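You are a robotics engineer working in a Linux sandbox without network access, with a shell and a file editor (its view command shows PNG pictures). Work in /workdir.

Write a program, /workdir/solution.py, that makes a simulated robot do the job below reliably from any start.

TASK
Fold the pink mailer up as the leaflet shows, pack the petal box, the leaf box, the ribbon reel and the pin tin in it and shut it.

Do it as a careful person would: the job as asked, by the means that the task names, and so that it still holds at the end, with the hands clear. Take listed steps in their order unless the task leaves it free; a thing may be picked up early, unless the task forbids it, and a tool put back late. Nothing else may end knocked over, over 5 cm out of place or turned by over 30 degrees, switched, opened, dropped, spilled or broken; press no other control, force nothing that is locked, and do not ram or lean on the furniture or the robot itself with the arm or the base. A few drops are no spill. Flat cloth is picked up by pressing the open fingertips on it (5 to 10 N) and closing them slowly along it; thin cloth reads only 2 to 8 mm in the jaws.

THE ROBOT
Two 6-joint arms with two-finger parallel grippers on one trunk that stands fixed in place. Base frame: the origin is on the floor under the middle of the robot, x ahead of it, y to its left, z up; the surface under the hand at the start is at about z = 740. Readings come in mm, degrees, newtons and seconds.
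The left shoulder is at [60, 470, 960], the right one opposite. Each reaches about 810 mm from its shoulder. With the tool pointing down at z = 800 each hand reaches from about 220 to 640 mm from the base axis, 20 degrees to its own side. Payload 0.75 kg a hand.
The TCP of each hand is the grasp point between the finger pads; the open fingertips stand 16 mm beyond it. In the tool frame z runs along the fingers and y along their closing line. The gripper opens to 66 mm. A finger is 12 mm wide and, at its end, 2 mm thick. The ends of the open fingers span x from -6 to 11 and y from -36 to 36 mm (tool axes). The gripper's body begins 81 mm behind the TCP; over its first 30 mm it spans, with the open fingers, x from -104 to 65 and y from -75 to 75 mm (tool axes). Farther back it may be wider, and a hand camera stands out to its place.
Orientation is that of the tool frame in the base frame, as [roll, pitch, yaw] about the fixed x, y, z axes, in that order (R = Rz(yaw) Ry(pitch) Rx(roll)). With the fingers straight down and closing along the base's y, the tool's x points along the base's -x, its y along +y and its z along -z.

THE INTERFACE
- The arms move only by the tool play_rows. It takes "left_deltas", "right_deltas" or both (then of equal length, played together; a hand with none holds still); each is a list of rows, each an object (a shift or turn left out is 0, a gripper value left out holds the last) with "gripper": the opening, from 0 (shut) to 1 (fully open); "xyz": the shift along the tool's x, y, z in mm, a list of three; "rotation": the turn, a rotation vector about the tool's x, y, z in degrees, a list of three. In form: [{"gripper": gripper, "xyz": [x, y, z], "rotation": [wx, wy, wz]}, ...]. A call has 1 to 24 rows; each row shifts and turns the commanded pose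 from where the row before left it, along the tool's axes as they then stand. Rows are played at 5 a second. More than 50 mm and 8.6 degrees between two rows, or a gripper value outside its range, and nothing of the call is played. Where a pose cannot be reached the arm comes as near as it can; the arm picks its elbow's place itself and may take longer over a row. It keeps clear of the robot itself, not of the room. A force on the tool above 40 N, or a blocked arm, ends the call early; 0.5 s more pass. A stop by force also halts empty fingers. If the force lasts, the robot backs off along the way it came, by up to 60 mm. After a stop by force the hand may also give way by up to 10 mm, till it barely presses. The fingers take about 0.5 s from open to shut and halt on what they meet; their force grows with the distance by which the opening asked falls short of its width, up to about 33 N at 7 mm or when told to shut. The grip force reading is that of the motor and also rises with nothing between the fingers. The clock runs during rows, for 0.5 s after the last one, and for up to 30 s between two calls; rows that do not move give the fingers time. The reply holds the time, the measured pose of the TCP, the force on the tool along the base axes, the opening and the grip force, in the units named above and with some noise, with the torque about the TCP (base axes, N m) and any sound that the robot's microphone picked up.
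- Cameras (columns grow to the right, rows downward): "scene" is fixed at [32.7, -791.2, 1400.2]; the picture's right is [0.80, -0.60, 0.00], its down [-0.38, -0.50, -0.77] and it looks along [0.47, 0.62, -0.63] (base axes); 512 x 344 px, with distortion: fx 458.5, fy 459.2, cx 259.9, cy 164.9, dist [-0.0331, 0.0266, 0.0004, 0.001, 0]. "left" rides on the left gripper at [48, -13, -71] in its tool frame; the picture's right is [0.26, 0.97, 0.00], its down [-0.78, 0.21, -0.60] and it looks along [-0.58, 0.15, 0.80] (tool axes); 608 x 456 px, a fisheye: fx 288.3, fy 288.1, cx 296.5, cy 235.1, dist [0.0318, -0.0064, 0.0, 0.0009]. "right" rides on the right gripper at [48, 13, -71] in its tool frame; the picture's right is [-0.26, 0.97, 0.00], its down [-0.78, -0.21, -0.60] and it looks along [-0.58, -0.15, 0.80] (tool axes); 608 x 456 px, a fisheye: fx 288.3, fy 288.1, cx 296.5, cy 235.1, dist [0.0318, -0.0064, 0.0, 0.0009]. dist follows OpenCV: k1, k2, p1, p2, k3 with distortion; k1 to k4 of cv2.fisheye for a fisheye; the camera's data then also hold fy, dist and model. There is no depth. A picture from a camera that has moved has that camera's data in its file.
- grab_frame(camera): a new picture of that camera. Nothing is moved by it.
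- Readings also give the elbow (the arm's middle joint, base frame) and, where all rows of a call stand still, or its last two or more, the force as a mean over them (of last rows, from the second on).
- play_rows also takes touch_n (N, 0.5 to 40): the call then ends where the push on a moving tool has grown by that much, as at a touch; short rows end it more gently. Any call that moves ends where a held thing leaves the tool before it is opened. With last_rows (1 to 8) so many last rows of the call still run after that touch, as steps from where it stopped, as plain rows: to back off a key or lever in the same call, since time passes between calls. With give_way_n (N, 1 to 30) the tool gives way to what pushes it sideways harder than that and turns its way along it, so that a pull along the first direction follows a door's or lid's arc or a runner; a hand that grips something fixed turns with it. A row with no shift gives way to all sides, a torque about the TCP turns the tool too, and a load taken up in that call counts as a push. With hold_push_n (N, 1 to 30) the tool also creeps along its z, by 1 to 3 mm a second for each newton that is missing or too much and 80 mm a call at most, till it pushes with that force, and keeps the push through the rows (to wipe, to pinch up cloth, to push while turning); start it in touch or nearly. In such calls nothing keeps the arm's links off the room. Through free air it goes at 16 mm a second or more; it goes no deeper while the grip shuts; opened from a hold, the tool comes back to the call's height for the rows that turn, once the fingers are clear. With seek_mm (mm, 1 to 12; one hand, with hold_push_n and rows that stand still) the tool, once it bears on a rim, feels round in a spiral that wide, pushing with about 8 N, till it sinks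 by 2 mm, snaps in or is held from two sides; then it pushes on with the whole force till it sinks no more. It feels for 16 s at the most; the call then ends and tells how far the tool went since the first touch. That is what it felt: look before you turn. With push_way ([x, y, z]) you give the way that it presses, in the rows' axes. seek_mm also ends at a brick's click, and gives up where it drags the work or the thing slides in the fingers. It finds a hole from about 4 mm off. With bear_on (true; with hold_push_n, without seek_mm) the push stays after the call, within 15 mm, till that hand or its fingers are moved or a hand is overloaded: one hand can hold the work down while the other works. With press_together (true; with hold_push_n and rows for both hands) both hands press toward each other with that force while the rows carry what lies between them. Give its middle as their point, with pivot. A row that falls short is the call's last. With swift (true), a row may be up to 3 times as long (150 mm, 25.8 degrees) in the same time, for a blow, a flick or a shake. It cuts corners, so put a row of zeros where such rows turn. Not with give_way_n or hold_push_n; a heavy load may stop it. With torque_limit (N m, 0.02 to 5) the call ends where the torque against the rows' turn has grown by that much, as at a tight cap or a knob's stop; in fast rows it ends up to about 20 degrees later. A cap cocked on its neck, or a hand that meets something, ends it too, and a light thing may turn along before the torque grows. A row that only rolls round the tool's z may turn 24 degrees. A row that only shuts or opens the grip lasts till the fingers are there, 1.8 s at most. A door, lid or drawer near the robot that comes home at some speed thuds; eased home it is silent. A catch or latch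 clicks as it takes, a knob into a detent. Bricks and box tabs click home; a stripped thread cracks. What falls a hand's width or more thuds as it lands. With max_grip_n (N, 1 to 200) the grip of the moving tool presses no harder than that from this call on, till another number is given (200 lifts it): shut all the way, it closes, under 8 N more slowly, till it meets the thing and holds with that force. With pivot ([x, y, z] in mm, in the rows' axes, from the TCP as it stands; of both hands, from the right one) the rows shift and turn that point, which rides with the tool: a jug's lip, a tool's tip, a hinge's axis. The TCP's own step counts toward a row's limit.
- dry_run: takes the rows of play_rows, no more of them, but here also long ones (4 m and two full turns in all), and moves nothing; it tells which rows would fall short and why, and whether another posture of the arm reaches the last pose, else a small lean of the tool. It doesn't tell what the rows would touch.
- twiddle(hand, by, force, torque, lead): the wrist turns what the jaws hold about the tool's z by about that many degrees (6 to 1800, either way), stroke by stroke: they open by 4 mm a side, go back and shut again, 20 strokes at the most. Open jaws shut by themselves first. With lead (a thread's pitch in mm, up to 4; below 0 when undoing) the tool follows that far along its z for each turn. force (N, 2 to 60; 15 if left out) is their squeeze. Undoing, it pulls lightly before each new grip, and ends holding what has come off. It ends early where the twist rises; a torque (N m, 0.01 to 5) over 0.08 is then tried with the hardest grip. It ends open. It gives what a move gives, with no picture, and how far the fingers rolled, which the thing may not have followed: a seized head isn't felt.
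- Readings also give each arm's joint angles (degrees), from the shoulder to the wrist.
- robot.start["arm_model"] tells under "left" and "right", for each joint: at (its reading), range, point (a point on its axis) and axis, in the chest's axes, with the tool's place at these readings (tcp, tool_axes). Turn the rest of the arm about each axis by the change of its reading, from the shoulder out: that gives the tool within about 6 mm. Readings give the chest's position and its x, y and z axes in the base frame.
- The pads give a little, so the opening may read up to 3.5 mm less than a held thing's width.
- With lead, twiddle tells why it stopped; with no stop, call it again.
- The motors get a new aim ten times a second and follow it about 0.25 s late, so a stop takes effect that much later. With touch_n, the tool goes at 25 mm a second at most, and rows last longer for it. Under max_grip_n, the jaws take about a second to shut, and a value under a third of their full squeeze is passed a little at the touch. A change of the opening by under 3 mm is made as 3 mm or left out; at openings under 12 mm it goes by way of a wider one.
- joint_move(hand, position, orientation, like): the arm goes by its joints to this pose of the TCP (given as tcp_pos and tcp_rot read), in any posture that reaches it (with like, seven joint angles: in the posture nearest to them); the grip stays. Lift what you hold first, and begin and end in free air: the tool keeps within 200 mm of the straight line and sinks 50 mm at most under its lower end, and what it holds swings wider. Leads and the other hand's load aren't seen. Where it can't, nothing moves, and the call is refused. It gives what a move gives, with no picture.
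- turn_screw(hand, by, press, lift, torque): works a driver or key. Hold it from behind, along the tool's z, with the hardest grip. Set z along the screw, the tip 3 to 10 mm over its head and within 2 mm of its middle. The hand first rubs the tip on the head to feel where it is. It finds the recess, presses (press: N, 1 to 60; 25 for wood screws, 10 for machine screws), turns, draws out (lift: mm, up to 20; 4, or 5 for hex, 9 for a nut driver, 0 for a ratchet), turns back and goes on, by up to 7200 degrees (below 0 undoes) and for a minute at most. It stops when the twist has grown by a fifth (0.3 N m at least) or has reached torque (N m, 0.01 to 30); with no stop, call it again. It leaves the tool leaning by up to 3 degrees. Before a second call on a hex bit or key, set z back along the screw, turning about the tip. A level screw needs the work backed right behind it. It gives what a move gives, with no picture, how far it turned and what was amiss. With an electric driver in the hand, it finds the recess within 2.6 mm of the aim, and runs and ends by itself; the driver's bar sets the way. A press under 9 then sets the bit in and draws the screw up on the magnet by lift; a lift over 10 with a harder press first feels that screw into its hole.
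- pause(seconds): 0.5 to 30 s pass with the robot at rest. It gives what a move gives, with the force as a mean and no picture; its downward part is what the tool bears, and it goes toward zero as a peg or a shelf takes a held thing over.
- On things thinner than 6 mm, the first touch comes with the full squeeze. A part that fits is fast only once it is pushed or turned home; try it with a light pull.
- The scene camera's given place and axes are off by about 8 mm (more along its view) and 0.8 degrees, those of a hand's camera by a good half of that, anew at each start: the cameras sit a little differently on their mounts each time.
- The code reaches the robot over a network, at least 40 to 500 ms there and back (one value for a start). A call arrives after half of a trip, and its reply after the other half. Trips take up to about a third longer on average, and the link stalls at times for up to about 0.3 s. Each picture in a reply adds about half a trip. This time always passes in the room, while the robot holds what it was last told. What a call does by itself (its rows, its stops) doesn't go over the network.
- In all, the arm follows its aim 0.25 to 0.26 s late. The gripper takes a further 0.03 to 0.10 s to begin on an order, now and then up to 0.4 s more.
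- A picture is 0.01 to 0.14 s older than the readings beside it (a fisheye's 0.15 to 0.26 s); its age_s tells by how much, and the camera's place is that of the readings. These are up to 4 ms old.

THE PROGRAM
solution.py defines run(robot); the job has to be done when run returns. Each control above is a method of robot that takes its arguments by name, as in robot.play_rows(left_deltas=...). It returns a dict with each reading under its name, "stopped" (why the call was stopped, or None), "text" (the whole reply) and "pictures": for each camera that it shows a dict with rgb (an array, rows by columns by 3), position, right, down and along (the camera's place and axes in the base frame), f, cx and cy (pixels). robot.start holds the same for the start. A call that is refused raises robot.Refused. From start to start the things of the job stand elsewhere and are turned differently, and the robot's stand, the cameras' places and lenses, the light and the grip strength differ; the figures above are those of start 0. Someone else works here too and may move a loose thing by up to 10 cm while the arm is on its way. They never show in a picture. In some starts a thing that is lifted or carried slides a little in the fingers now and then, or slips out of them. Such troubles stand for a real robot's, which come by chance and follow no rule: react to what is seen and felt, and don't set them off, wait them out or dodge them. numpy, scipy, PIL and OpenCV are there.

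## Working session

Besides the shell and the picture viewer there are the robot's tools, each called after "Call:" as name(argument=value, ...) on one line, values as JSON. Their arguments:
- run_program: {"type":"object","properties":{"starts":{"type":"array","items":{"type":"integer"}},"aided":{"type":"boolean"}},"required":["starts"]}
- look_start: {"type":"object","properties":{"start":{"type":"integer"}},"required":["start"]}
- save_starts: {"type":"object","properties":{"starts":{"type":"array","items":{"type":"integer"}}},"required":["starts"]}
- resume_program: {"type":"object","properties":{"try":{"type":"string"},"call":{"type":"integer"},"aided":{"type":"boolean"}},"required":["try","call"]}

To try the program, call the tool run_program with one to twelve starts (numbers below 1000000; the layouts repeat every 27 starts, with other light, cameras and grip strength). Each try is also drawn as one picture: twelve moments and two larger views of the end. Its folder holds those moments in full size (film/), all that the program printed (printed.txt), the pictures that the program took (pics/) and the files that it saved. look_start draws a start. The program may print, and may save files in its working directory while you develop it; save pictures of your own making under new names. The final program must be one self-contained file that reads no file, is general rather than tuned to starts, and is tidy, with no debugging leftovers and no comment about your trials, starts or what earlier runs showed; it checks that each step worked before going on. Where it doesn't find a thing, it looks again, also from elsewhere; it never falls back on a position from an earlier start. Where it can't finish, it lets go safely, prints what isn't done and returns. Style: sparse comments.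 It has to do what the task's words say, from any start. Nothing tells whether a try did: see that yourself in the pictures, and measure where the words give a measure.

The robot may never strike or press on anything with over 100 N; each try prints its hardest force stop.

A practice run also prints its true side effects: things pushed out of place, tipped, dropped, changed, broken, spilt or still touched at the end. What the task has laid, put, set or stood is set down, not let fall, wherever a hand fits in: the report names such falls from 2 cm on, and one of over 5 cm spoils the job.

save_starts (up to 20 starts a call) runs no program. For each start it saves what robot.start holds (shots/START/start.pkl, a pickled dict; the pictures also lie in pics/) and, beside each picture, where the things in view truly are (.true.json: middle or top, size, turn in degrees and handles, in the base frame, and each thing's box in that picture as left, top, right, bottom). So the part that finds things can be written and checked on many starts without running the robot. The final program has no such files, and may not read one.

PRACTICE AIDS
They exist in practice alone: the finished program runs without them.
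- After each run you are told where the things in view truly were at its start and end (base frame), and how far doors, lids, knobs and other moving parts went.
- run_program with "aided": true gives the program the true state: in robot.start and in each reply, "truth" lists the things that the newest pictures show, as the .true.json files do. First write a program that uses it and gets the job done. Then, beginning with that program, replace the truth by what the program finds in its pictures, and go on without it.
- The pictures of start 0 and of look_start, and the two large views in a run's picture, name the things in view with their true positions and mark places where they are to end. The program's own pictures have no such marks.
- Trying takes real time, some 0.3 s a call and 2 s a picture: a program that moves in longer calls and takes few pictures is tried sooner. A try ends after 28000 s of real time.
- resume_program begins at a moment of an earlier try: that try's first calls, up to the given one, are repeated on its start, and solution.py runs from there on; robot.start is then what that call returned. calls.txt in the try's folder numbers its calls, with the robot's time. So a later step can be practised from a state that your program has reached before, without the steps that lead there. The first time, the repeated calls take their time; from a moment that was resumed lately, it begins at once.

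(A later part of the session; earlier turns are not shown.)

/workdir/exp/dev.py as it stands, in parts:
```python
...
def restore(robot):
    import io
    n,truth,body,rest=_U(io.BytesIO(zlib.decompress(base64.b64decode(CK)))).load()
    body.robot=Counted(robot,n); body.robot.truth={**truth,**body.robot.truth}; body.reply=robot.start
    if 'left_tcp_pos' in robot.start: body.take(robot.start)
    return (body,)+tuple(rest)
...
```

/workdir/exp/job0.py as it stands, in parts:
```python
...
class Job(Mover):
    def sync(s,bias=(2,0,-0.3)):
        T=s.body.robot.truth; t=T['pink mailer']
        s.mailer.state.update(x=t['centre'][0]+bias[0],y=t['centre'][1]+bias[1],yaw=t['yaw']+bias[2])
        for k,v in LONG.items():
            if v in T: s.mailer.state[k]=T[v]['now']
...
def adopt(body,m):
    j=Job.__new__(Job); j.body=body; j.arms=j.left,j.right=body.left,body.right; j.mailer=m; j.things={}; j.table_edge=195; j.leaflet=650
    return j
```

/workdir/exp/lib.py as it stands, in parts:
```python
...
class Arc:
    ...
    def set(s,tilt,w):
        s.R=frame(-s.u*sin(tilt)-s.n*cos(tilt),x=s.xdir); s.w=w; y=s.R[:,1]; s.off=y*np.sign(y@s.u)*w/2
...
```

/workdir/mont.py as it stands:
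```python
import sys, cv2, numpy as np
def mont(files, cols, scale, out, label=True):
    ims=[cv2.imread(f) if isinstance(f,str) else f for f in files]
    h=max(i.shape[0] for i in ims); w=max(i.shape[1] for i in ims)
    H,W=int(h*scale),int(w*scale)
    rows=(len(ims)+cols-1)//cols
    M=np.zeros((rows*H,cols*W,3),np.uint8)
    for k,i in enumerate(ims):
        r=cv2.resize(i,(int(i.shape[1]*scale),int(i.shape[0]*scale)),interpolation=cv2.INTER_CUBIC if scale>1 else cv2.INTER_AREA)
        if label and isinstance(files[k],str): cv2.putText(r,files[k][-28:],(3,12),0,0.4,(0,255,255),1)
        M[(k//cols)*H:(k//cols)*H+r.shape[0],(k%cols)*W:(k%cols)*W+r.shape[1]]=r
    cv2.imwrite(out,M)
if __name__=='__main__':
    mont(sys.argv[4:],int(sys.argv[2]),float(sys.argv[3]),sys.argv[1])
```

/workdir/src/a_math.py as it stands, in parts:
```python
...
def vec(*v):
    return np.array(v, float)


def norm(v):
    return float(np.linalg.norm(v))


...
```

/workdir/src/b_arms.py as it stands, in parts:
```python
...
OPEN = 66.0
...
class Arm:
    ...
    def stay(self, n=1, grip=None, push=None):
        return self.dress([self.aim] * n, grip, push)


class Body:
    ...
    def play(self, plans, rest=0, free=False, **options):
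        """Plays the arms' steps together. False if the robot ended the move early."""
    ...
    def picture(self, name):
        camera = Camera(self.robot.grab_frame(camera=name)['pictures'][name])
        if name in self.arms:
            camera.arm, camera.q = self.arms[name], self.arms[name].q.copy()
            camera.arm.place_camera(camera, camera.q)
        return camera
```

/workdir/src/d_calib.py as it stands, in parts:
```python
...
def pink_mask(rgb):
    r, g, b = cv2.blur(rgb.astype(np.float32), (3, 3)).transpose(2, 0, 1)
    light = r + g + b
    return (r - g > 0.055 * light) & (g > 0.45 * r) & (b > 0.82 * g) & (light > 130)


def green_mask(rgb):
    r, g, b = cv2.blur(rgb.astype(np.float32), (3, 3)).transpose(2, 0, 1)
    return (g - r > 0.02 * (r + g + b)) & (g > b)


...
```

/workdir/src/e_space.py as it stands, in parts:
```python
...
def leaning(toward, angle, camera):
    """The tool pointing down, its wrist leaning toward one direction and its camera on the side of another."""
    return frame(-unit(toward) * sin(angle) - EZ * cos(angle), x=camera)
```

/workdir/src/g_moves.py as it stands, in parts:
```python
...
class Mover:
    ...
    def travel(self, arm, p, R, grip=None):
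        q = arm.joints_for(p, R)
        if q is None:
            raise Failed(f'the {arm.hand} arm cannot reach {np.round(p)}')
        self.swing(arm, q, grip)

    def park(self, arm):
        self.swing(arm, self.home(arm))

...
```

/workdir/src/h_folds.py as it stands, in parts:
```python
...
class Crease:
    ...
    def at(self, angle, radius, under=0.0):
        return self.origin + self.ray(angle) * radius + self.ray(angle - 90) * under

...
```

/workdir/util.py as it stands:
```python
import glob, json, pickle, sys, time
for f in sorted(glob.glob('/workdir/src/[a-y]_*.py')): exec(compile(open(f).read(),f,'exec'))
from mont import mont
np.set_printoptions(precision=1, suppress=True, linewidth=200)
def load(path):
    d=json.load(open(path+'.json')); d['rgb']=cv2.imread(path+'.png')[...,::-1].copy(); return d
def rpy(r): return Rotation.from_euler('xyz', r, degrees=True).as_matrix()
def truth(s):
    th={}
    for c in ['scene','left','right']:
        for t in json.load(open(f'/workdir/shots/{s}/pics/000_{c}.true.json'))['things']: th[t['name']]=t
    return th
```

View /workdir/runs/050_start17/film.png

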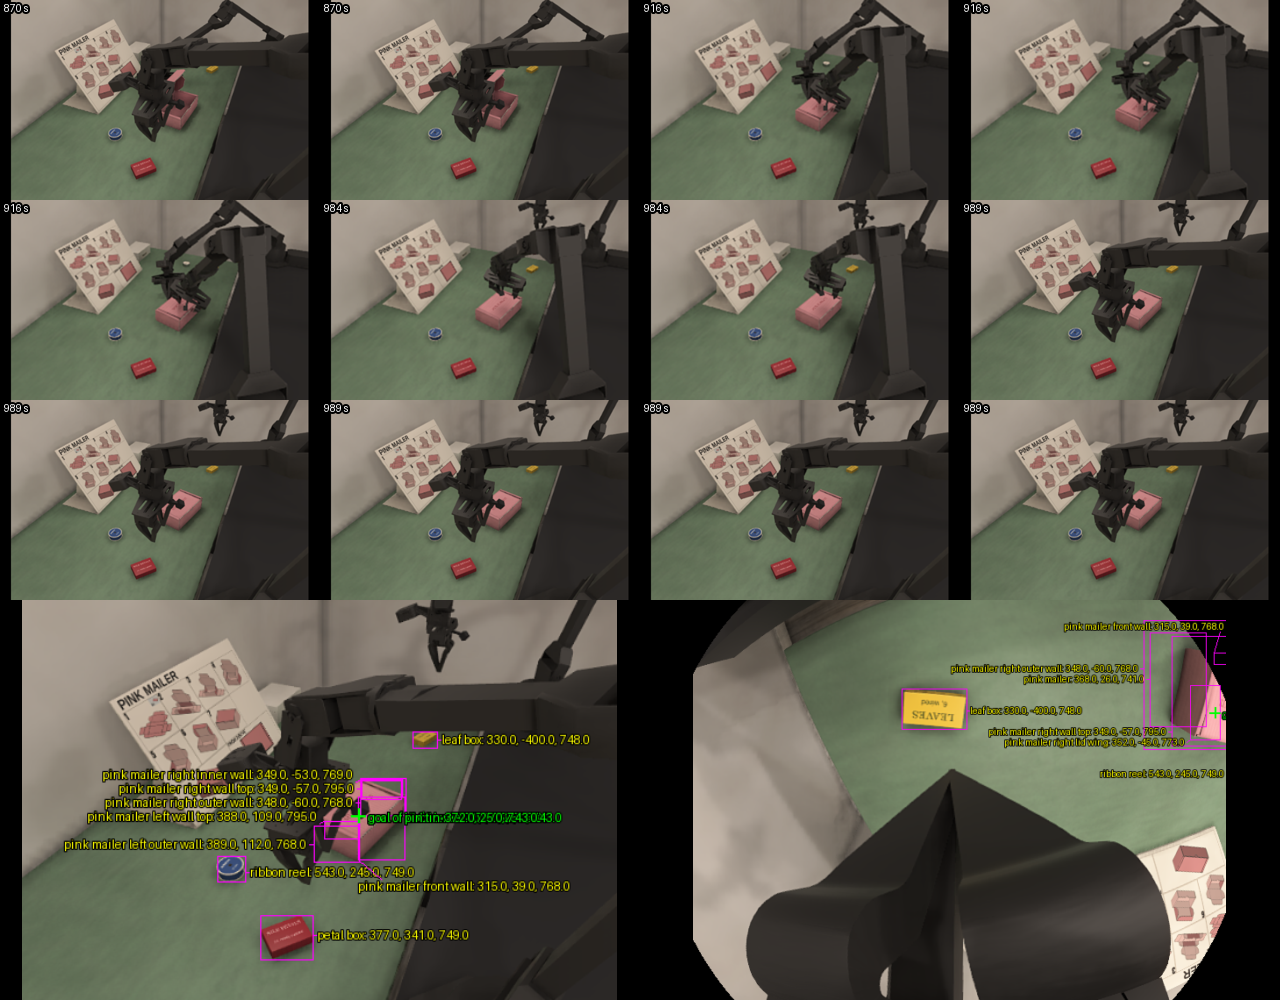

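```bash
cd /workdir && cat exp/e16.py exp/e17.py exp/e18.py exp/e19.py exp/e23.py exp/e24.py exp/e25.py exp/e26.py exp/e27.py exp/e28.py exp/e15.py exp/e14.py | cut -c1-260
```

```text
def run(robot):
    body,m=restore(robot); L,R=body.left,body.right; j=adopt(body,m); j.sync()
    j.press(L,m.at(0,-5,3),leaning(-m.R[:,1],45,m.R[:,1]),16)
    k=best_crease(j,R,'flap',(0,),lambda c:[c.outer_finger(c.at(a,45),b,30) for a,b in ((5,60),(90,100))]); th=m.state['flap']; w=30
    c=Crease(m,'back',0); c.camera=k.camera
    E=k.at(th,47.8,1.4); f=k.ray(60-5.6)
    j.travel(R,*k.outer_finger(E+c.out*15+EZ*35,60,w),grip=w)
    low=E-f*(k.plane(E)[1]-0.5)/f[2]
    body.move(R,*k.outer_finger(low+c.out*10,60,w),free=True); body.settle(R)
    body.move(R,*k.outer_finger(low-c.out*2,60,w),speed=30)
    body.play({R:R.line([c.outer_finger(c.at(t,r,1.4),psi,w) for t,r,psi in ((6,196,52),(12,190,42),(18,175,36),(21,150,33),(22,122,32))],50)})
    body.play({R:R.line([(c.at(24,122),c.tool(30))],30,grip=0)},rest=3); fsh(j,R,c,'pinch')
    body.play({R:R.line([(c.at(a,122),c.tool(a-6)) for a in (35,45,55,65,75)],50,push=c.ray(75)*3+c.ray(165)*2)},rest=2); fsh(j,R,c,75)
    save('p3b',body,m)
    for t,psi in ((85,70),(95,70),(105,70),(115,70),(125,70),(135,70)):
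        p=c.at(t,53)+c.ray(psi)*69
        body.play({R:R.line([(p,c.tool(psi))],30,push=c.ray(t+90)*5)},rest=3); fsh(j,R,c,t)
        if now(body,'back')<t-18: break
    t=now(body,'back')-45
    body.play({R:R.line([(c.at(t,53)+c.ray(t-3)*69,c.tool(t-3))],50,push=[0,0,0])},rest=2); fsh(j,R,c,'back')
    body.play({R:R.stay(3,grip=60)}); body.move(R,R.target()[0]+c.ray(t-3)*100); fsh(j,R,c,'out')
def run(robot):
    body,m=restore(robot); L,R=body.left,body.right; j=adopt(body,m); j.sync()
    c=Crease(m,'back',0); c.camera=c.axis*np.sign(c.axis@R.pose()[1][:,0])
    last=75
    P=lambda t,psi:(c.at(t,53)+c.ray(psi)*69,c.tool(psi))
    for top,wait in ((120,0),(120,5),(120,25),(135,0),(150,0),(150,10),(160,0)):
        body.play({R:R.line([P(t,min(t,72)) for t in np.linspace(last,top,7)[1:]],50,push=c.ray(top+90)*5)},rest=2)
        if wait: body.take(body.robot.pause(seconds=wait))
        fsh(j,R,c,'top %d %d'%(top,wait))
        last=now(body,'back')*0.56
        body.play({R:R.line([P(t,min(t,72)) for t in np.linspace(top,last,7)[1:]]+[P(last,min(last,84))],50,push=[0,0,0])},rest=1)
        body.play({R:R.stay(3,grip=66)}); body.picture('scene'); fsh(j,R,c,'   rest')
        body.play({R:R.stay(3,grip=0)})
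    body.play({R:R.stay(3,grip=66)}); body.move(R,R.target()[0]+c.ray(75)*100); fsh(j,R,c,'out')
    body.take(body.robot.pause(seconds=30)); body.play({R:R.stay(1)}); fsh(j,R,c,'later')
    save('p4',body,m)
def look(j):
    j.body.picture('scene'); j.sync(); print('   look',tline(j.body))
def run(robot):
    body,m=restore(robot); L,R=body.left,body.right; j=adopt(body,m); j.sync()
    sweep_front(j,L,R); j.sync(); j.park(R); look(j)
    lift_lid(j,R,L); j.sync(); m.state.update(lid=-45); j.park(R); look(j); save('p5',body,m)
    carry_box(j,L,(380,0,-90)); look(j); save('p6',body,m)
def run(robot):
    body,m=restore(robot); L,R=body.left,body.right; j=adopt(body,m); j.sync(); m.state['right back ear']=-30
    fold_ear(j,R,'back'); j.sync(); fold_ear(j,R,'front',10); j.sync(); j.park(R); look(j); save('p7',body,m)
def run(robot):
    body,m=restore(robot); L,R=body.left,body.right; j=adopt(body,m); j.sync(); MUTE.update(('Lfe','Lbe','L','T'))
    trim_back(j,R); j.sync(); get_under(j,R,L); j.sync()
    c,go,I,O=roller(j,R)
    go([(I(92*cos(t),92*sin(t),48,0),0) for t in (25,40,55,70)],0,(-1,1))
    go([(I(12,89,48,0),0),(I(-8,86,48,20),20)],'up',(-2,0)); save('p7a',body,m)
    go([(O(3,42,48,48),48)],'fork',(-2,-1))
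    go([(O(3,42,p,w),w) for p,w in ((60,48),(75,48))],'75',(-1,-2))
    go([(O(3,40,90,48),48)],'90',(0,-2))
    go([(O(2,22,90,34),34)],'down',(0,-2))
    go([(O(2,20,90,26),26)],'26',(0,-1))
    go([(O(1.4,20,90,18),18)],'18',(0,0))
    go([(O(1.4,20,90,11),11)],'11',(0,0)); save('p7b',body,m)
    body.play({R:R.stay(5,grip=0)}); fsh(j,R,c,'shut')
    body.play({R:R.stay(5,grip=0)},max_grip_n=10); fsh(j,R,c,'light')
    for f in (18,): body.play({R:R.stay(5,push=-f*EZ)}); fsh(j,R,c,f)
    body.play({R:R.stay(3,push=[0,0,0])}); body.play({R:R.stay(3,grip=22)},max_grip_n=200); fsh(j,R,c,'open')
def run(robot):
    body,m=restore(robot); L,R=body.left,body.right; j=adopt(body,m); j.sync(); MUTE.update(('Lfe','Lbe','L','T','F','B','Rfe','Rbe'))
    c,go,I,O=roller(j,R)
    print('apart',[min(gaps(O(1.4,20,p,12),12,hand_points(L.pose(),2))) for p in (90,100,110,115)])
    body.play({R:R.stay(5,grip=0,push=-5*EZ)}); fsh(j,R,c,'shut')
    p0=R.target()[0]
    for t in (95,100,105,110,115):
        body.move(R,p0-EZ*(t-90)*0.06,c.tool(t),speed=30,rest=2); fsh(j,R,c,t)
    body.move(R,p0,c.tool(90),speed=30,rest=2); fsh(j,R,c,'back')
    body.play({R:R.stay(3,push=[0,0,0])}); body.play({R:R.stay(3,grip=22)},max_grip_n=200); fsh(j,R,c,'open')
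    body.move(R,R.target()[0]+EZ*70); fsh(j,R,c,'up'); j.sync(); save('p8',body,m)
def run(robot):
    body,m=restore(robot); L,R=body.left,body.right; j=adopt(body,m); j.sync(); MUTE.update(('L','T','Rfe','Rbe','Rw'))
    j.press(R,m.at(84,0,56),leaning(m.R[:,0],10,-m.R[:,1]),17); msh(j,R,'top pressed'); j.withdraw(R,EZ*40)
    hold_side(j,R); let_go(j,L); j.sync(); MUTE.update(('Ro','Rt','Ri'))
    fold_ear(j,L,'back'); j.sync(); fold_ear(j,L,'front'); j.sync(); j.park(L); look(j); save('p9',body,m)
    if m.state['back']<84: trim_back(j,L); j.sync()
    get_under(j,L,R); j.sync(); MUTE.update(('Lfe','Lbe')); roll(j,L)
    let_go(j,L); j.park(L); let_go(j,R); j.park(R); MUTE.clear(); look(j); save('p10',body,m)
def run(robot):
    body,m=restore(robot); L,R=body.left,body.right; j=adopt(body,m); j.sync(); MUTE.update(('L','T','Rfe','Rbe','Rw','Ro','Rt','Ri'))
    L.adrift=R.adrift=True; L.droop=Droop()
    get_under(j,L,R); j.sync(); MUTE.update(('Lfe','Lbe')); roll(j,L)
    let_go(j,L); j.press(L,m.at(-85,0,56),leaning(-m.R[:,0],10,-m.R[:,1]),17); msh(j,L,'top pressed'); j.withdraw(L,EZ*40)
    j.park(L); let_go(j,R); j.park(R); MUTE.clear(); look(j); save('p10',body,m)
def run(robot):
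    body,m=restore(robot); L,R=body.left,body.right; j=adopt(body,m); j.sync(); MUTE.update(('Rfe','Rbe','Ro','Rt','Ri','Lfe','Lbe','Lo','Lt','Li','F'))
    T=body.robot.truth; w=T['right lid wing']['centre']; print(m.state['lid'],m.state['back'],m.state['flap'],w, m.frames()['right wing'][0]@vec(99.2,157.6,0)+m.frames()['right wing'][1])
    take_lid(j,L); body.picture('scene'); j.sync(); print(tline(body)); save('q1',body,m)
    Rl=m.frames()['lid'][0]
    fork(j,R,'flap',10,35,36,Rl[:,0],1); body.play({R:R.stay(4,grip=OPEN)}); body.move(R,R.target()[0]+Rl[:,1]*45+Rl[:,0]*20); msh(j,R,'off'); j.sync()
    fork(j,R,'right wing',107.3+62,-18,32,Rl[:,1],0); body.play({R:R.stay(3,push=-6*EZ)}); j.sync(); save('q2',body,m)
    let_go(j,L,40,90); body.picture('scene'); j.sync(); Rl=m.frames()['lid'][0]
    fork(j,L,'left wing',107.3+62,18,32,Rl[:,1],0); let_go(j,L,66,70); msh(j,L,'off'); j.park(L); look(j); save('q3',body,m)
def run(robot):
    body,m=restore(robot); L,R=body.left,body.right; j=adopt(body,m); j.sync(); MUTE.update(('Rfe','Rbe','Ro','Rt','Ri','Lfe','Lbe','Lo','Lt','Li'))
    let_go(j,L,40,90); body.picture('scene'); j.sync(); Rl=m.frames()['lid'][0]
    c=fork(j,L,'left wing',107.3+62,18,32,Rl[:,1],1); unfork(j,L,c.up); msh(j,L,'off'); j.park(L); j.sync()
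    c=Crease(m,'lid',0); p0,R0=R.target(); l0=m.state['lid']
    G=lambda t:(c.origin+rot(c.axis*(t-l0))@(p0-c.origin),rot(c.axis*(t-l0))@R0)
    body.play({R:R.line([G(t) for t in (20,30,40,50)],30)},rest=3); msh(j,R,'50')
    body.play({R:R.line([G(t) for t in (40,25)],30)},rest=1); msh(j,R,'25')
    unfork(j,R,c.ray(115)); msh(j,R,'off'); j.park(R); look(j); save('q4',body,m)
    push_lid(j,R); j.park(R); look(j); save('q5',body,m)
def run(robot):
    body,m=restore(robot); L,R=body.left,body.right; j=adopt(body,m); j.sync()
    j.press(L,m.at(0,-5,3),leaning(-m.R[:,1],45,m.R[:,1]),16)
    k=best_crease(j,R,'flap',(0,),lambda c:[c.outer_finger(c.at(a,45),b,30) for a,b in ((5,60),(90,100))]); th=m.state['flap']; w=30
    c=Crease(m,'back',0); c.camera=k.camera
    E=k.at(th,47.8,1.4); f=k.ray(60-5.6)
    j.travel(R,*k.outer_finger(E+c.out*15+EZ*35,60,w),grip=w)
    low=E-f*(k.plane(E)[1]-0.5)/f[2]
    body.move(R,*k.outer_finger(low+c.out*10,60,w),free=True); body.settle(R)
    body.move(R,*k.outer_finger(low-c.out*2,60,w),speed=30); fsh(j,R,c,'in')
    for t,r,psi in ((6,196,52),(12,190,42),(18,175,36),(21,150,33),(22,122,32)):
        body.move(R,*c.outer_finger(c.at(t,r,1.4),psi,w),speed=50); fsh(j,R,c,t)
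    body.play({R:R.line([(c.at(24,122),c.tool(30))],30,grip=0)},rest=3); fsh(j,R,c,'pinch')
    for t in (45,65,85,105):
        body.play({R:R.line([(c.at(a,122),c.tool(a-6)) for a in (t-10,t)],50,push=c.ray(t)*3+c.ray(t+90)*t*0.025)},rest=2); fsh(j,R,c,t)
    for psi in (85,70):
        body.play({R:R.line([(c.at(105,122),c.tool(psi))],50)},rest=6); fsh(j,R,c,'psi')
    body.play({R:R.line([(c.at(a,122),c.tool(min(a,70))) for a in (85,70,60)],50,push=[0,0,0])},rest=2); fsh(j,R,c,'back')
    body.play({R:R.stay(3,grip=60)}); body.move(R,c.at(60,230)); fsh(j,R,c,'out')
    body.picture('scene'); body.play({R:R.stay(1)}); j.sync(); print(tline(body)); save('p4',body,m)
def trial(j,a,name,along,r,G,bias,N=15,top=16):
    body=j.body; c=best_crease(j,a,name,(along,),lambda c:pry_poses(c,r,20)); p,R=pry_poses(c,r,20)[0]
    if norm(a.pose()[0]-p)>60: j.travel(a,p+EZ*45,R,OPEN)
    body.move(a,p+EZ*6,R,free=True); body.settle(a)
    side=np.sign(R[:,1]@c.out); w=r+5.5
    body.move(a,p-EZ*2,speed=20,push=-3*EZ)
    body.play({a:[s for g in np.linspace(OPEN,w,3)[1:] for s in a.stay(1,grip=g)]},rest=1)
    a.lever=-side*20; body.play({a:a.stay(3,push=-N*EZ-c.out*bias)})
    body.play({a:a.stay(6,grip=w-12)},max_grip_n=G)
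    w=a.width; anchor=a.target()[0]-c.ray(-3)*w/2; a.lever=-side*w/2; out=[]; z0=None
    for k in [87]+list(range(93,91+top,2)):
        body.play({a:[(a.joints_for(anchor+c.ray(k-90)*w/2,c.tool(k),a.aim),a.grip,a.push)]},rest=1)
        p,R=a.pose(); psi=heading(c.plane(c.origin-R[:,2])); o=c.ray(psi-90)*a.width/2; t=c.plane(p+o); th=now(body,name)
        if z0 is None: z0=t[1]
        out.append('%.1f:%.1f/%.1f/%.0f/%.1f'%(th,t[1]-z0-r*sin(th),a.width,body.reply[a.hand+'_grasp_force'],(p+o-c.origin)@c.axis))
        if k>90 and th<1.5 or th>17: break
    print('G',G,'b',bias,' '.join(out))
    body.play({a:a.stay(3,grip=OPEN)},max_grip_n=200)
    body.play({a:a.stay(2,push=np.zeros(3))}); a.lever=0
    body.move(a,a.target()[0]+EZ*15); j.sync()
def run(robot):
    body,m=restore(robot); L,R=body.left,body.right; j=adopt(body,m); j.sync()
    for G,b in ((3,0),(5,0),(7,0),(10,0),(14,0),(10,5),(14,5),(20,6)): trial(j,L,'front',-30,53.2,G,b)
```

```bash
cd /workdir && cat > t1.py <<'EOF'
from util import *
d=json.load(open('shots/0/pics/000_scene.true.json'))
print([k for k in d]); 
for t in d['things']:
    if 'wall' not in t['name'] and 'ear' not in t['name'] and 'wing' not in t['name']: print(t)
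for k in d:
    if k!='things': print(k,d[k])
for s in range(27):
    T=truth(s); st=pickle.load(open(f'shots/{s}/start.pkl','rb')); m=T.get('pink mailer')
    f=lambda n:('%4.0f %4.0f %4.0f'%(*T[n]['centre'][:2],T[n]['yaw'])) if n in T else ' '*14
    print('%2d'%s,'|'.join(f(n) for n in ('pink mailer','petal box','ribbon reel','leaf box','pin tin')),'| cam',np.round(st['pictures']['scene']['position']))
EOF
python3 t1.py; ls -la --time-style=full-iso runs/050_start17 | head; ls -la --time-style=full-iso exp/e33.py solution.py
```

```text
['time_s', 'things']
{'name': 'pink mailer', 'centre': [405.0, -123.0, 741.0], 'size': [176.0, 109.0, 3.0], 'yaw': -100.0, 'tilt': 0, 'foot_top_z': [740.0, 743.0], 'box': [175, 151, 254, 215]}
{'name': 'petal box', 'centre': [590.0, 69.0, 749.0], 'size': [70.0, 48.0, 18.0], 'yaw': 128.0, 'tilt': 0, 'foot_top_z': [740.0, 758.0], 'box': [217, 103, 248, 121]}
{'name': 'pink mailer inside', 'top': [409.0, -124.0, 743.0], 'size': [132.0, 82.0], 'yaw': -100.0}
{'name': 'leaf box', 'centre': [316.0, -396.0, 748.0], 'size': [66.0, 36.0, 17.0], 'yaw': -42.0, 'tilt': 0, 'foot_top_z': [740.0, 757.0], 'box': [235, 270, 276, 296]}
{'name': 'ribbon reel', 'centre': [506.0, 258.0, 749.0], 'size': [50.0, 50.0, 18.0], 'yaw': 35.0, 'tilt': 0, 'foot_top_z': [740.0, 758.0], 'box': [160, 85, 178, 100]}
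{'name': 'pin tin', 'centre': [455.0, -381.0, 748.0], 'size': [43.0, 43.0, 17.0], 'yaw': -152.0, 'tilt': 0, 'foot_top_z': [740.0, 757.0], 'box': [299, 228, 323, 252]}
time_s 0.0
 0  405 -123 -100| 590   69  128| 506  258   35| 316 -396  -42| 455 -381 -152 | cam [  33. -791. 1400.]
 1  311   99  -90| 299  422 -175| 408  320  -88| 364 -193  -98| 568 -139   53 | cam [-362. -771. 2045.]
 2  317  -47  -82| 316  302 -133| 506  164  -87| 530 -306   -2| 390 -415 -122 | cam [  27.  844. 1685.]
 3  263  -42  -91| 358  287 -114| 308  387 -100| 390 -350 -153| 467 -262  -42 | cam [  43.  146. 1745.]
 4  359  -64  -59| 284  336 -180| 473  219   93| 486 -385 -162| 340 -288  169 | cam [-269. -860. 2160.]
 5  351  -71  -78| 391  242   83| 530  187 -165| 382 -440  -69| 530 -300  -25 | cam [  44.  539. 1922.]
 6  375  146  -94| 492  360  -52| 671  315  136| 373 -172  -88| 545  -89   61 | cam [ 294. -638. 1336.]
 7  287  -55  -89| 381  284 -107| 294  310   82| 482 -422  -92| 405 -340 -103 | cam [-114. -724. 1875.]
 8  327   92  -95| 394  425  168| 276  339  147| 285 -286 -173| 360 -179   54 | cam [ -90. 1032. 1624.]
 9  364   74  -69| 534  311  -70| 369  388  148| 593 -108   71| 274 -136   51 | cam [-254. -463. 1787.]
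10  356 -130  -94| 360  234   36| 462  271  -68| 579 -346  112| 452 -354   -4 | cam [ 140. -696. 1430.]
11  250   33 -108| 353  422  105| 383  248   76| 375 -253  103| 270 -223 -157 | cam [ 319.  690. 1524.]
12  265   85 -102| 495  305   70| 381  308   57| 331 -184   59| 314 -318 -149 | cam [ 168. -696. 1380.]
13  370   78 -111| 589  370  176| 586  291 -143| 332 -266  -24| 564 -151 -133 | cam [ 212. -684. 1443.]
14  329   92  -51| 572  404 -160| 318  305  166| 523 -335   54| 398 -225 -138 | cam [  13. -668. 1901.]
15  304  -33  -86| 293  276  -67| 421  385   13| 377 -339 -178| 266 -319   66 | cam [ 221.  714. 1463.]
16  370   59  -99| 288  269  -83| 537  215 -133| 409 -308  154| 531 -200  -86 | cam [ 274.  675. 1348.]
17  313   48  -88| 377  341 -130| 543  245  -92| 284 -254 -111| 466 -199 -123 | cam [ 127.  778. 1372.]
18  309  120 -111| 520  336   49| 369  436 -127| 422 -187 -173| 512  -81   33 | cam [-317. -727. 2084.]
19  363  -73  -99| 522  129  -27| 355  196 -174| 300 -395  107| 520 -291 -179 | cam [-222. -611. 1859.]
20  371  -45   39| 433  196  -58| 389  376   19| 450 -308  148| 341 -269  115 | cam [  49.  734. 1337.]
21  318  -50  -77| 569  237   81| 404  220  147| 532 -206  130| 341 -343 -178 | cam [ 246.  684. 1326.]
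22  280   -1  -89| 430  217  -42| 445  336   74| 433 -229   59| 529 -285   10 | cam [  43.  730. 1366.]
23  425 -104 -122| 317  144 -165| 492  142  -11| 551 -435  -26| 402 -341   92 | cam [ 313.  380. 1555.]
24  279   13  -94| 495  202  -72| 423  351  -72| 438 -245  121| 294 -299 -105 | cam [-114. -274. 1574.]
25  355  -49  -77| 517  253   12| 485  168  130| 348 -378  -53| 292 -270  102 | cam [ 197.  846. 1675.]
26  342   70  -76| 435  311  -14| 389  420 -150| 441 -219   53| 303 -183  138 | cam [-120. 1019. 1584.]
total 1012
drwxr-xr-x  4 agent agent   4096 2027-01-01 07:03:18.006067607 +0000 .
drwxr-xr-x 51 agent agent   4096 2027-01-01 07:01:01.782061861 +0000 ..
-rw-r--r--  1 agent agent   9451 1970-01-01 00:00:00.000000000 +0000 calls.txt
drwxr-xr-x  2 agent agent   4096 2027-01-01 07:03:17.970067605 +0000 film
-rw-r--r--  1 agent agent 921891 1970-01-01 00:00:00.000000000 +0000 film.png
drwxr-xr-x  2 agent agent   4096 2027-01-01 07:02:55.461539710 +0000 pics
-rw-r--r--  1 agent agent   3096 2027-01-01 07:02:55.506066658 +0000 printed.txt
-rw-r--r--  1 agent agent  76599 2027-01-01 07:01:01.787434214 +0000 solution.py
-rw-r--r-- 1 agent agent  1428 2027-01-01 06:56:08.423046853 +0000 exp/e33.py
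-rw-r--r-- 1 agent agent 76599 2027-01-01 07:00:56.958237310 +0000 solution.py
```

```bash
cd /workdir && cat > exp/e34.py <<'EOF'
def run(robot):
    body,m=restore(robot); L,R=body.left,body.right; j=adopt(body,m); j.sync(); out=[]
    for a in ARMS(L,R):
        s=a.side
        for p,lean,cam in (((10,150*s,120),(0,25*s),(-1,0)),((0,150*s,70),(0,45*s),(0,-s)),((0,130*s,90),(0,35*s),(0,s)),((-40,40*s,130),(0,15*s),(-1,0)),((-90,110*s,110),(-15,25*s),(-1,s))):
            try: j.travel(a,m.at(0,0)+vec(*p),leaning(vec(*lean,0),norm(lean),vec(*cam,0)),OPEN)
            except Failed as e: print(e); continue
            body.play({a:a.stay(1)}); c=body.picture(a.hand); j.sync(); c.arm=None; out.append(c)
        j.park(a)
    out.append(body.picture('scene')); j.sync()
    pickle.dump(([c.__dict__ for c in out],m.state),open('views.pkl','wb')); print(m.state)
ARMS=lambda L,R:(R,)
EOF
python3 build.py exp/lib.py exp/job0.py exp/f1.py exp/f2.py exp/f3.py exp/f4.py exp/f5.py exp/e34.py runs/034_start17/ck_p7.pkl
```

```text
(no output)
```

Call:
resume_program(try="034_start17", call=226, aided=true)

```text
start 17: the program ran to its end; ended at 548 s after 18 calls; force stops 0; side effects: kit box front is still touched; picture: runs/051_start17/film.png
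truly, at the start (base frame, mm): pink mailer middle [313.0, 48.0, 741.0], turned -88.0 degrees; petal box middle [377.0, 341.0, 749.0], turned -130.0 degrees; pink mailer inside top [317.0, 48.0, 743.0], turned -88.0 degrees; leaf box middle [284.0, -254.0, 748.0], turned -111.0 degrees; ribbon reel middle [543.0, 245.0, 749.0], turned -92.0 degrees; pin tin middle [466.0, -199.0, 748.0], turned -123.0 degrees; pink mailer left inner wall middle [307.0, 222.0, 741.0], turned to 0.0 degrees (shut 90.0, open 0.0); pink mailer left wall top middle [308.0, 193.0, 741.0], turned to 0.0 degrees (shut 90.0, open 0.0); pink mailer left outer wall middle [309.0, 163.0, 741.0], turned to -0.0 degrees (shut 90.0, open 0.0); pink mailer left back ear middle [389.0, 160.0, 741.0], turned to 0.0 degrees (shut 90.0, open 0.0); pink mailer right wall top middle [318.0, -96.0, 741.0], turned to 0.0 degrees (shut 90.0, open 0.0); pink mailer right inner wall middle [319.0, -126.0, 741.0], turned to 0.0 degrees (shut 90.0, open 0.0); pink mailer right front ear middle [237.0, -63.0, 741.0], turned to -0.0 degrees (shut 90.0, open 0.0); pink mailer right outer wall middle [317.0, -67.0, 741.0], turned to -0.0 degrees (shut 90.0, open 0.0); pink mailer left front ear middle [230.0, 154.0, 741.0], turned to -0.0 degrees (shut 90.0, open 0.0); pink mailer left lid wing middle [471.0, 150.0, 741.0], turned to 0.0 degrees (shut 90.0, open 0.0)
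truly, at the end (base frame, mm): pink mailer middle [382.0, 5.0, 742.0], turned -92.0 degrees; petal box middle [377.0, 341.0, 749.0], turned -130.0 degrees; pink mailer inside top [386.0, 5.0, 743.0], turned -92.0 degrees; leaf box middle [330.0, -400.0, 748.0], turned -111.0 degrees; ribbon reel middle [543.0, 245.0, 749.0], turned -92.0 degrees; pin tin middle [480.0, -401.0, 748.0], turned -123.0 degrees; pink mailer left front ear middle [325.0, 115.0, 767.0], turned to -13.2 degrees (shut 90.0, open 0.0); pink mailer front wall middle [326.0, 7.0, 768.0], turned to 89.0 degrees (shut 90.0, open 0.0); pink mailer left outer wall middle [385.0, 120.0, 742.0], turned to 0.8 degrees (shut 90.0, open 0.0); pink mailer left wall top middle [386.0, 150.0, 743.0], turned to 0.1 degrees (shut 90.0, open 0.0); pink mailer left inner wall middle [387.0, 180.0, 743.0], turned to -0.0 degrees (shut 90.0, open 0.0); pink mailer back wall middle [443.0, 4.0, 768.0], turned to 75.1 degrees (shut 90.0, open 0.0); pink mailer left back ear middle [456.0, 109.0, 764.0], turned to -26.4 degrees (shut 90.0, open 0.0); pink mailer right front ear middle [347.0, -73.0, 767.0], turned to 103.4 degrees (shut 90.0, open 0.0); pink mailer right back ear middle [417.0, -79.0, 772.0], turned to 94.6 degrees (shut 90.0, open 0.0); pink mailer left lid wing middle [502.0, 98.0, 815.0], turned to 1.3 degrees (shut 90.0, open 0.0)
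truly, parts that move: pink mailer left inner wall turns from 90 (shut) to 0 (open) degrees: 0 at the start, 0 to 0 on the way, -0 at the end; pink mailer left wall top turns from 90 (shut) to 0 (open) degrees: 0 at the start, 0 to 0.1 on the way, 0.1 at the end; pink mailer left outer wall turns from 90 (shut) to 0 (open) degrees: -0 at the start, -0 to 0.9 on the way, 0.8 at the end; pink mailer left back ear turns from 90 (shut) to 0 (open) degrees: 0 at the start, -56.6 to 0.1 on the way, -26.4 at the end; pink mailer right wall top turns from 90 (shut) to 0 (open) degrees: 0 at the start, 0 to 0 on the way, 0 at the end; pink mailer right inner wall turns from 90 (shut) to 0 (open) degrees: 0 at the start, 0 to 0 on the way, 0 at the end; pink mailer right front ear turns from 90 (shut) to 0 (open) degrees: -0 at the start, -73 to 172 on the way, 103.4 at the end; pink mailer right outer wall turns from 90 (shut) to 0 (open) degrees: -0 at the start, -0 to 0.3 on the way, 0.1 at the end
{'front': 89.0, 'back': 75.1, 'lid': -52.7, 'flap': 6.2, 'right front ear': 103.4, 'left front ear': -13.2, 'right back ear': 94.6, 'left back ear': -26.3, 'right wing': 1.3, 'left wing': 1.3, 'right outer': 0.1, 'left outer': 0.8, 'right top': 0.0, 'left top': 0.1, 'right inner': 0.0, 'left inner': -0.0, 'x': 384.0, 'y': 5.0, 'yaw': -92.3}
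```

```bash
cd /workdir && ls runs/051_start17/pics/*.png | tail -8 && python3 mont.py v/a.png 3 0.85 $(ls runs/051_start17/pics/*.png | tail -6)
```

```text
runs/051_start17/pics/267_scene.png
runs/051_start17/pics/270_right.png
runs/051_start17/pics/273_right.png
runs/051_start17/pics/277_right.png
runs/051_start17/pics/280_right.png
runs/051_start17/pics/284_right.png
runs/051_start17/pics/286_scene.png
```

View /workdir/v/a.png

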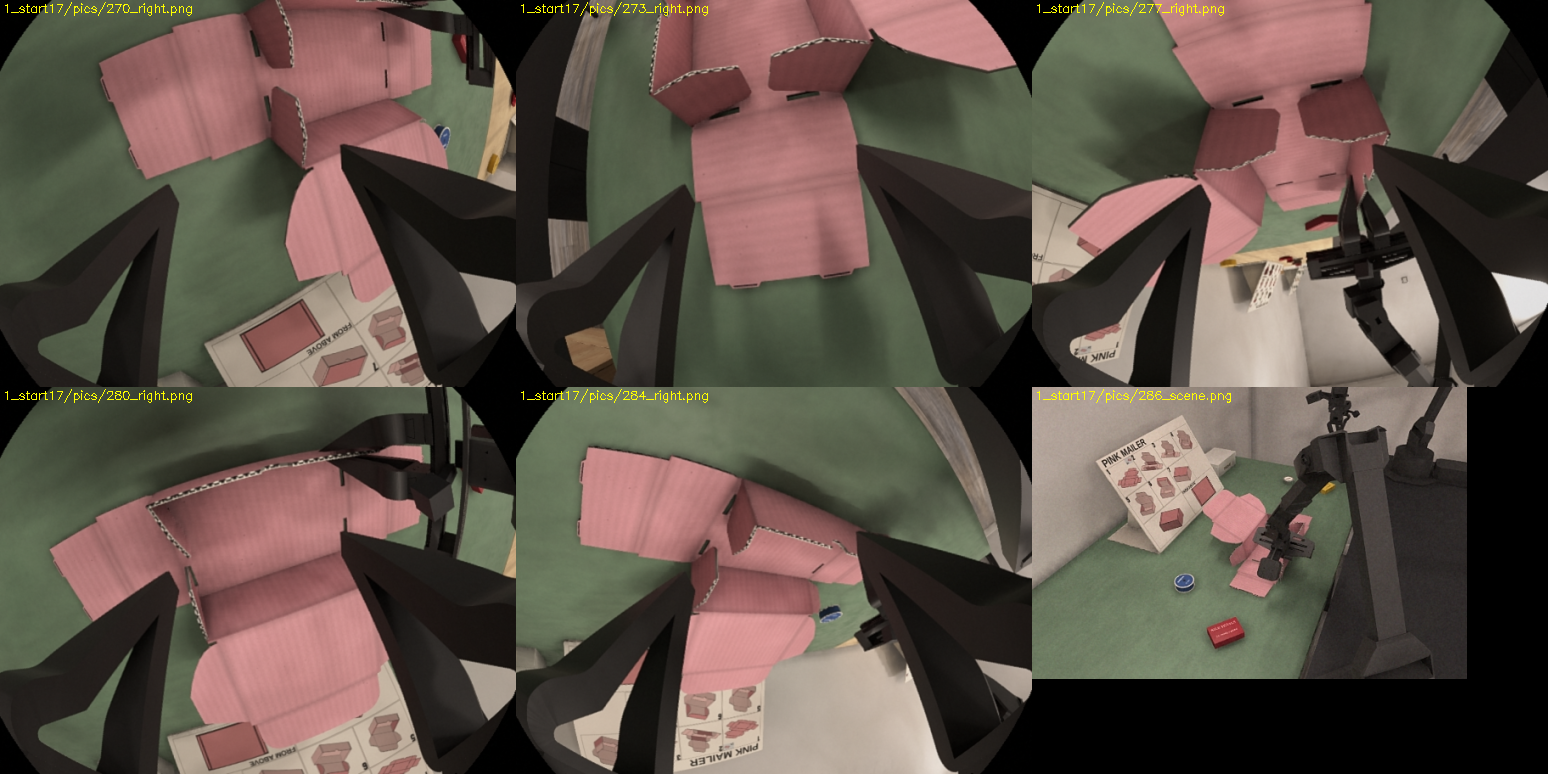

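Call:
save_starts(starts=[101,102,103,104,105,106,107,108,109,110,111,112,113,114,115,116,117,118,119,120])

```text
shots/101: start.pkl, pics/000_scene.true.json, pics/000_right.true.json, pics/000_left.true.json
shots/102: start.pkl, pics/000_scene.true.json, pics/000_right.true.json, pics/000_left.true.json
shots/103: start.pkl, pics/000_scene.true.json, pics/000_right.true.json, pics/000_left.true.json
shots/104: start.pkl, pics/000_scene.true.json, pics/000_right.true.json, pics/000_left.true.json
shots/105: start.pkl, pics/000_scene.true.json, pics/000_right.true.json, pics/000_left.true.json
shots/106: start.pkl, pics/000_scene.true.json, pics/000_right.true.json, pics/000_left.true.json
shots/107: start.pkl, pics/000_scene.true.json, pics/000_right.true.json, pics/000_left.true.json
shots/108: start.pkl, pics/000_scene.true.json, pics/000_right.true.json, pics/000_left.true.json
shots/109: start.pkl, pics/000_scene.true.json, pics/000_right.true.json, pics/000_left.true.json
shots/110: start.pkl, pics/000_scene.true.json, pics/000_right.true.json, pics/000_left.true.json
shots/111: start.pkl, pics/000_scene.true.json, pics/000_right.true.json, pics/000_left.true.json
shots/112: start.pkl, pics/000_scene.true.json, pics/000_right.true.json, pics/000_left.true.json
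shots/113: start.pkl, pics/000_scene.true.json, pics/000_right.true.json, pics/000_left.true.json
shots/114: start.pkl, pics/000_scene.true.json, pics/000_right.true.json, pics/000_left.true.json
shots/115: start.pkl, pics/000_scene.true.json, pics/000_right.true.json, pics/000_left.true.json
shots/116: start.pkl, pics/000_scene.true.json, pics/000_right.true.json, pics/000_left.true.json
shots/117: start.pkl, pics/000_scene.true.json, pics/000_right.true.json, pics/000_left.true.json
shots/118: start.pkl, pics/000_scene.true.json, pics/000_right.true.json, pics/000_left.true.json
shots/119: start.pkl, pics/000_scene.true.json, pics/000_right.true.json, pics/000_left.true.json
shots/120: start.pkl, pics/000_scene.true.json, pics/000_right.true.json, pics/000_left.true.json
```

```bash
cd /workdir && cat > t1.py <<'EOF'
from util import *
import os
rows={'scene':[], 'hand':[]}
def ch(px):
    m=np.median(px,0); l=m.sum(); return [l,100*(m[0]-m[1])/l,100*(m[2]-m[1])/l]
zs=set()
for s in sorted(map(int,os.listdir('shots'))):
    st=pickle.load(open(f'shots/{s}/start.pkl','rb')); T=truth(s); zs|={t['foot_top_z'][0] for t in T.values() if 'foot_top_z' in t}; zs.add(tuple(np.round(st['chest position'],-1)))
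    for n,pic in st['pictures'].items():
        rgb=cv2.blur(pic['rgb'][...,:3].astype(np.float32),(5,5)); k=np.ones((7,7))
        P=cv2.erode(pink_mask(pic['rgb']).astype(np.uint8),k)>0; G=cv2.erode(green_mask(pic['rgb']).astype(np.uint8),k)>0
        F=np.zeros(P.shape,bool); F[360:440,110:170]=True; F[330:420,470:540]=True
        nan=[np.nan]*3
        rows['scene' if n=='scene' else 'hand'].append((ch(rgb[P]) if P.sum()>500 else nan)+(ch(rgb[G]) if G.sum()>500 else nan)+(ch(rgb[F]) if n!='scene' else nan))
print(zs)
for k,v in rows.items():
    print(k,'pink L,r-g,b-g | green | finger'); print(np.nanpercentile(np.array(v),[0,5,50,95,100],axis=0))
mont([f'shots/{s}/pics/000_{c}.png' for s in range(101,113) for c in ('scene','left')],6,0.42,'v/a.png',False)
EOF
python3 t1.py 2>&1 | grep -v Warn
```

```text
  return fnb._ureduce(a,
{(np.float64(0.0), np.float64(0.0), np.float64(960.0)), 740.0}
scene pink L,r-g,b-g | green | finger
[[385.4   6.   -1.5 247.9 -10.5  -9.    nan   nan   nan]
 [399.9   7.5  -0.2 262.9  -8.7  -7.8   nan   nan   nan]
 [467.9  10.8   1.1 317.7  -6.4  -6.4   nan   nan   nan]
 [566.3  12.6   2.5 374.3  -4.8  -4.9   nan   nan   nan]
 [603.8  14.7   4.3 498.1  -3.6  -2.8   nan   nan   nan]]
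hand pink L,r-g,b-g | green | finger
[[385.2   6.7  -1.  256.9  -9.6  -9.1  71.7  -2.   -5.8]
 [438.9   7.5  -0.6 287.3  -8.7  -8.5  82.9  -0.9  -4.5]
 [539.7  10.1   1.1 354.5  -6.6  -6.5 136.    1.7  -2.1]
 [638.8  12.3   2.9 441.4  -5.   -4.5 497.5   6.2   0.5]
 [670.   14.8   3.4 477.   -2.9  -3.3 571.7  10.7   1.6]]
```

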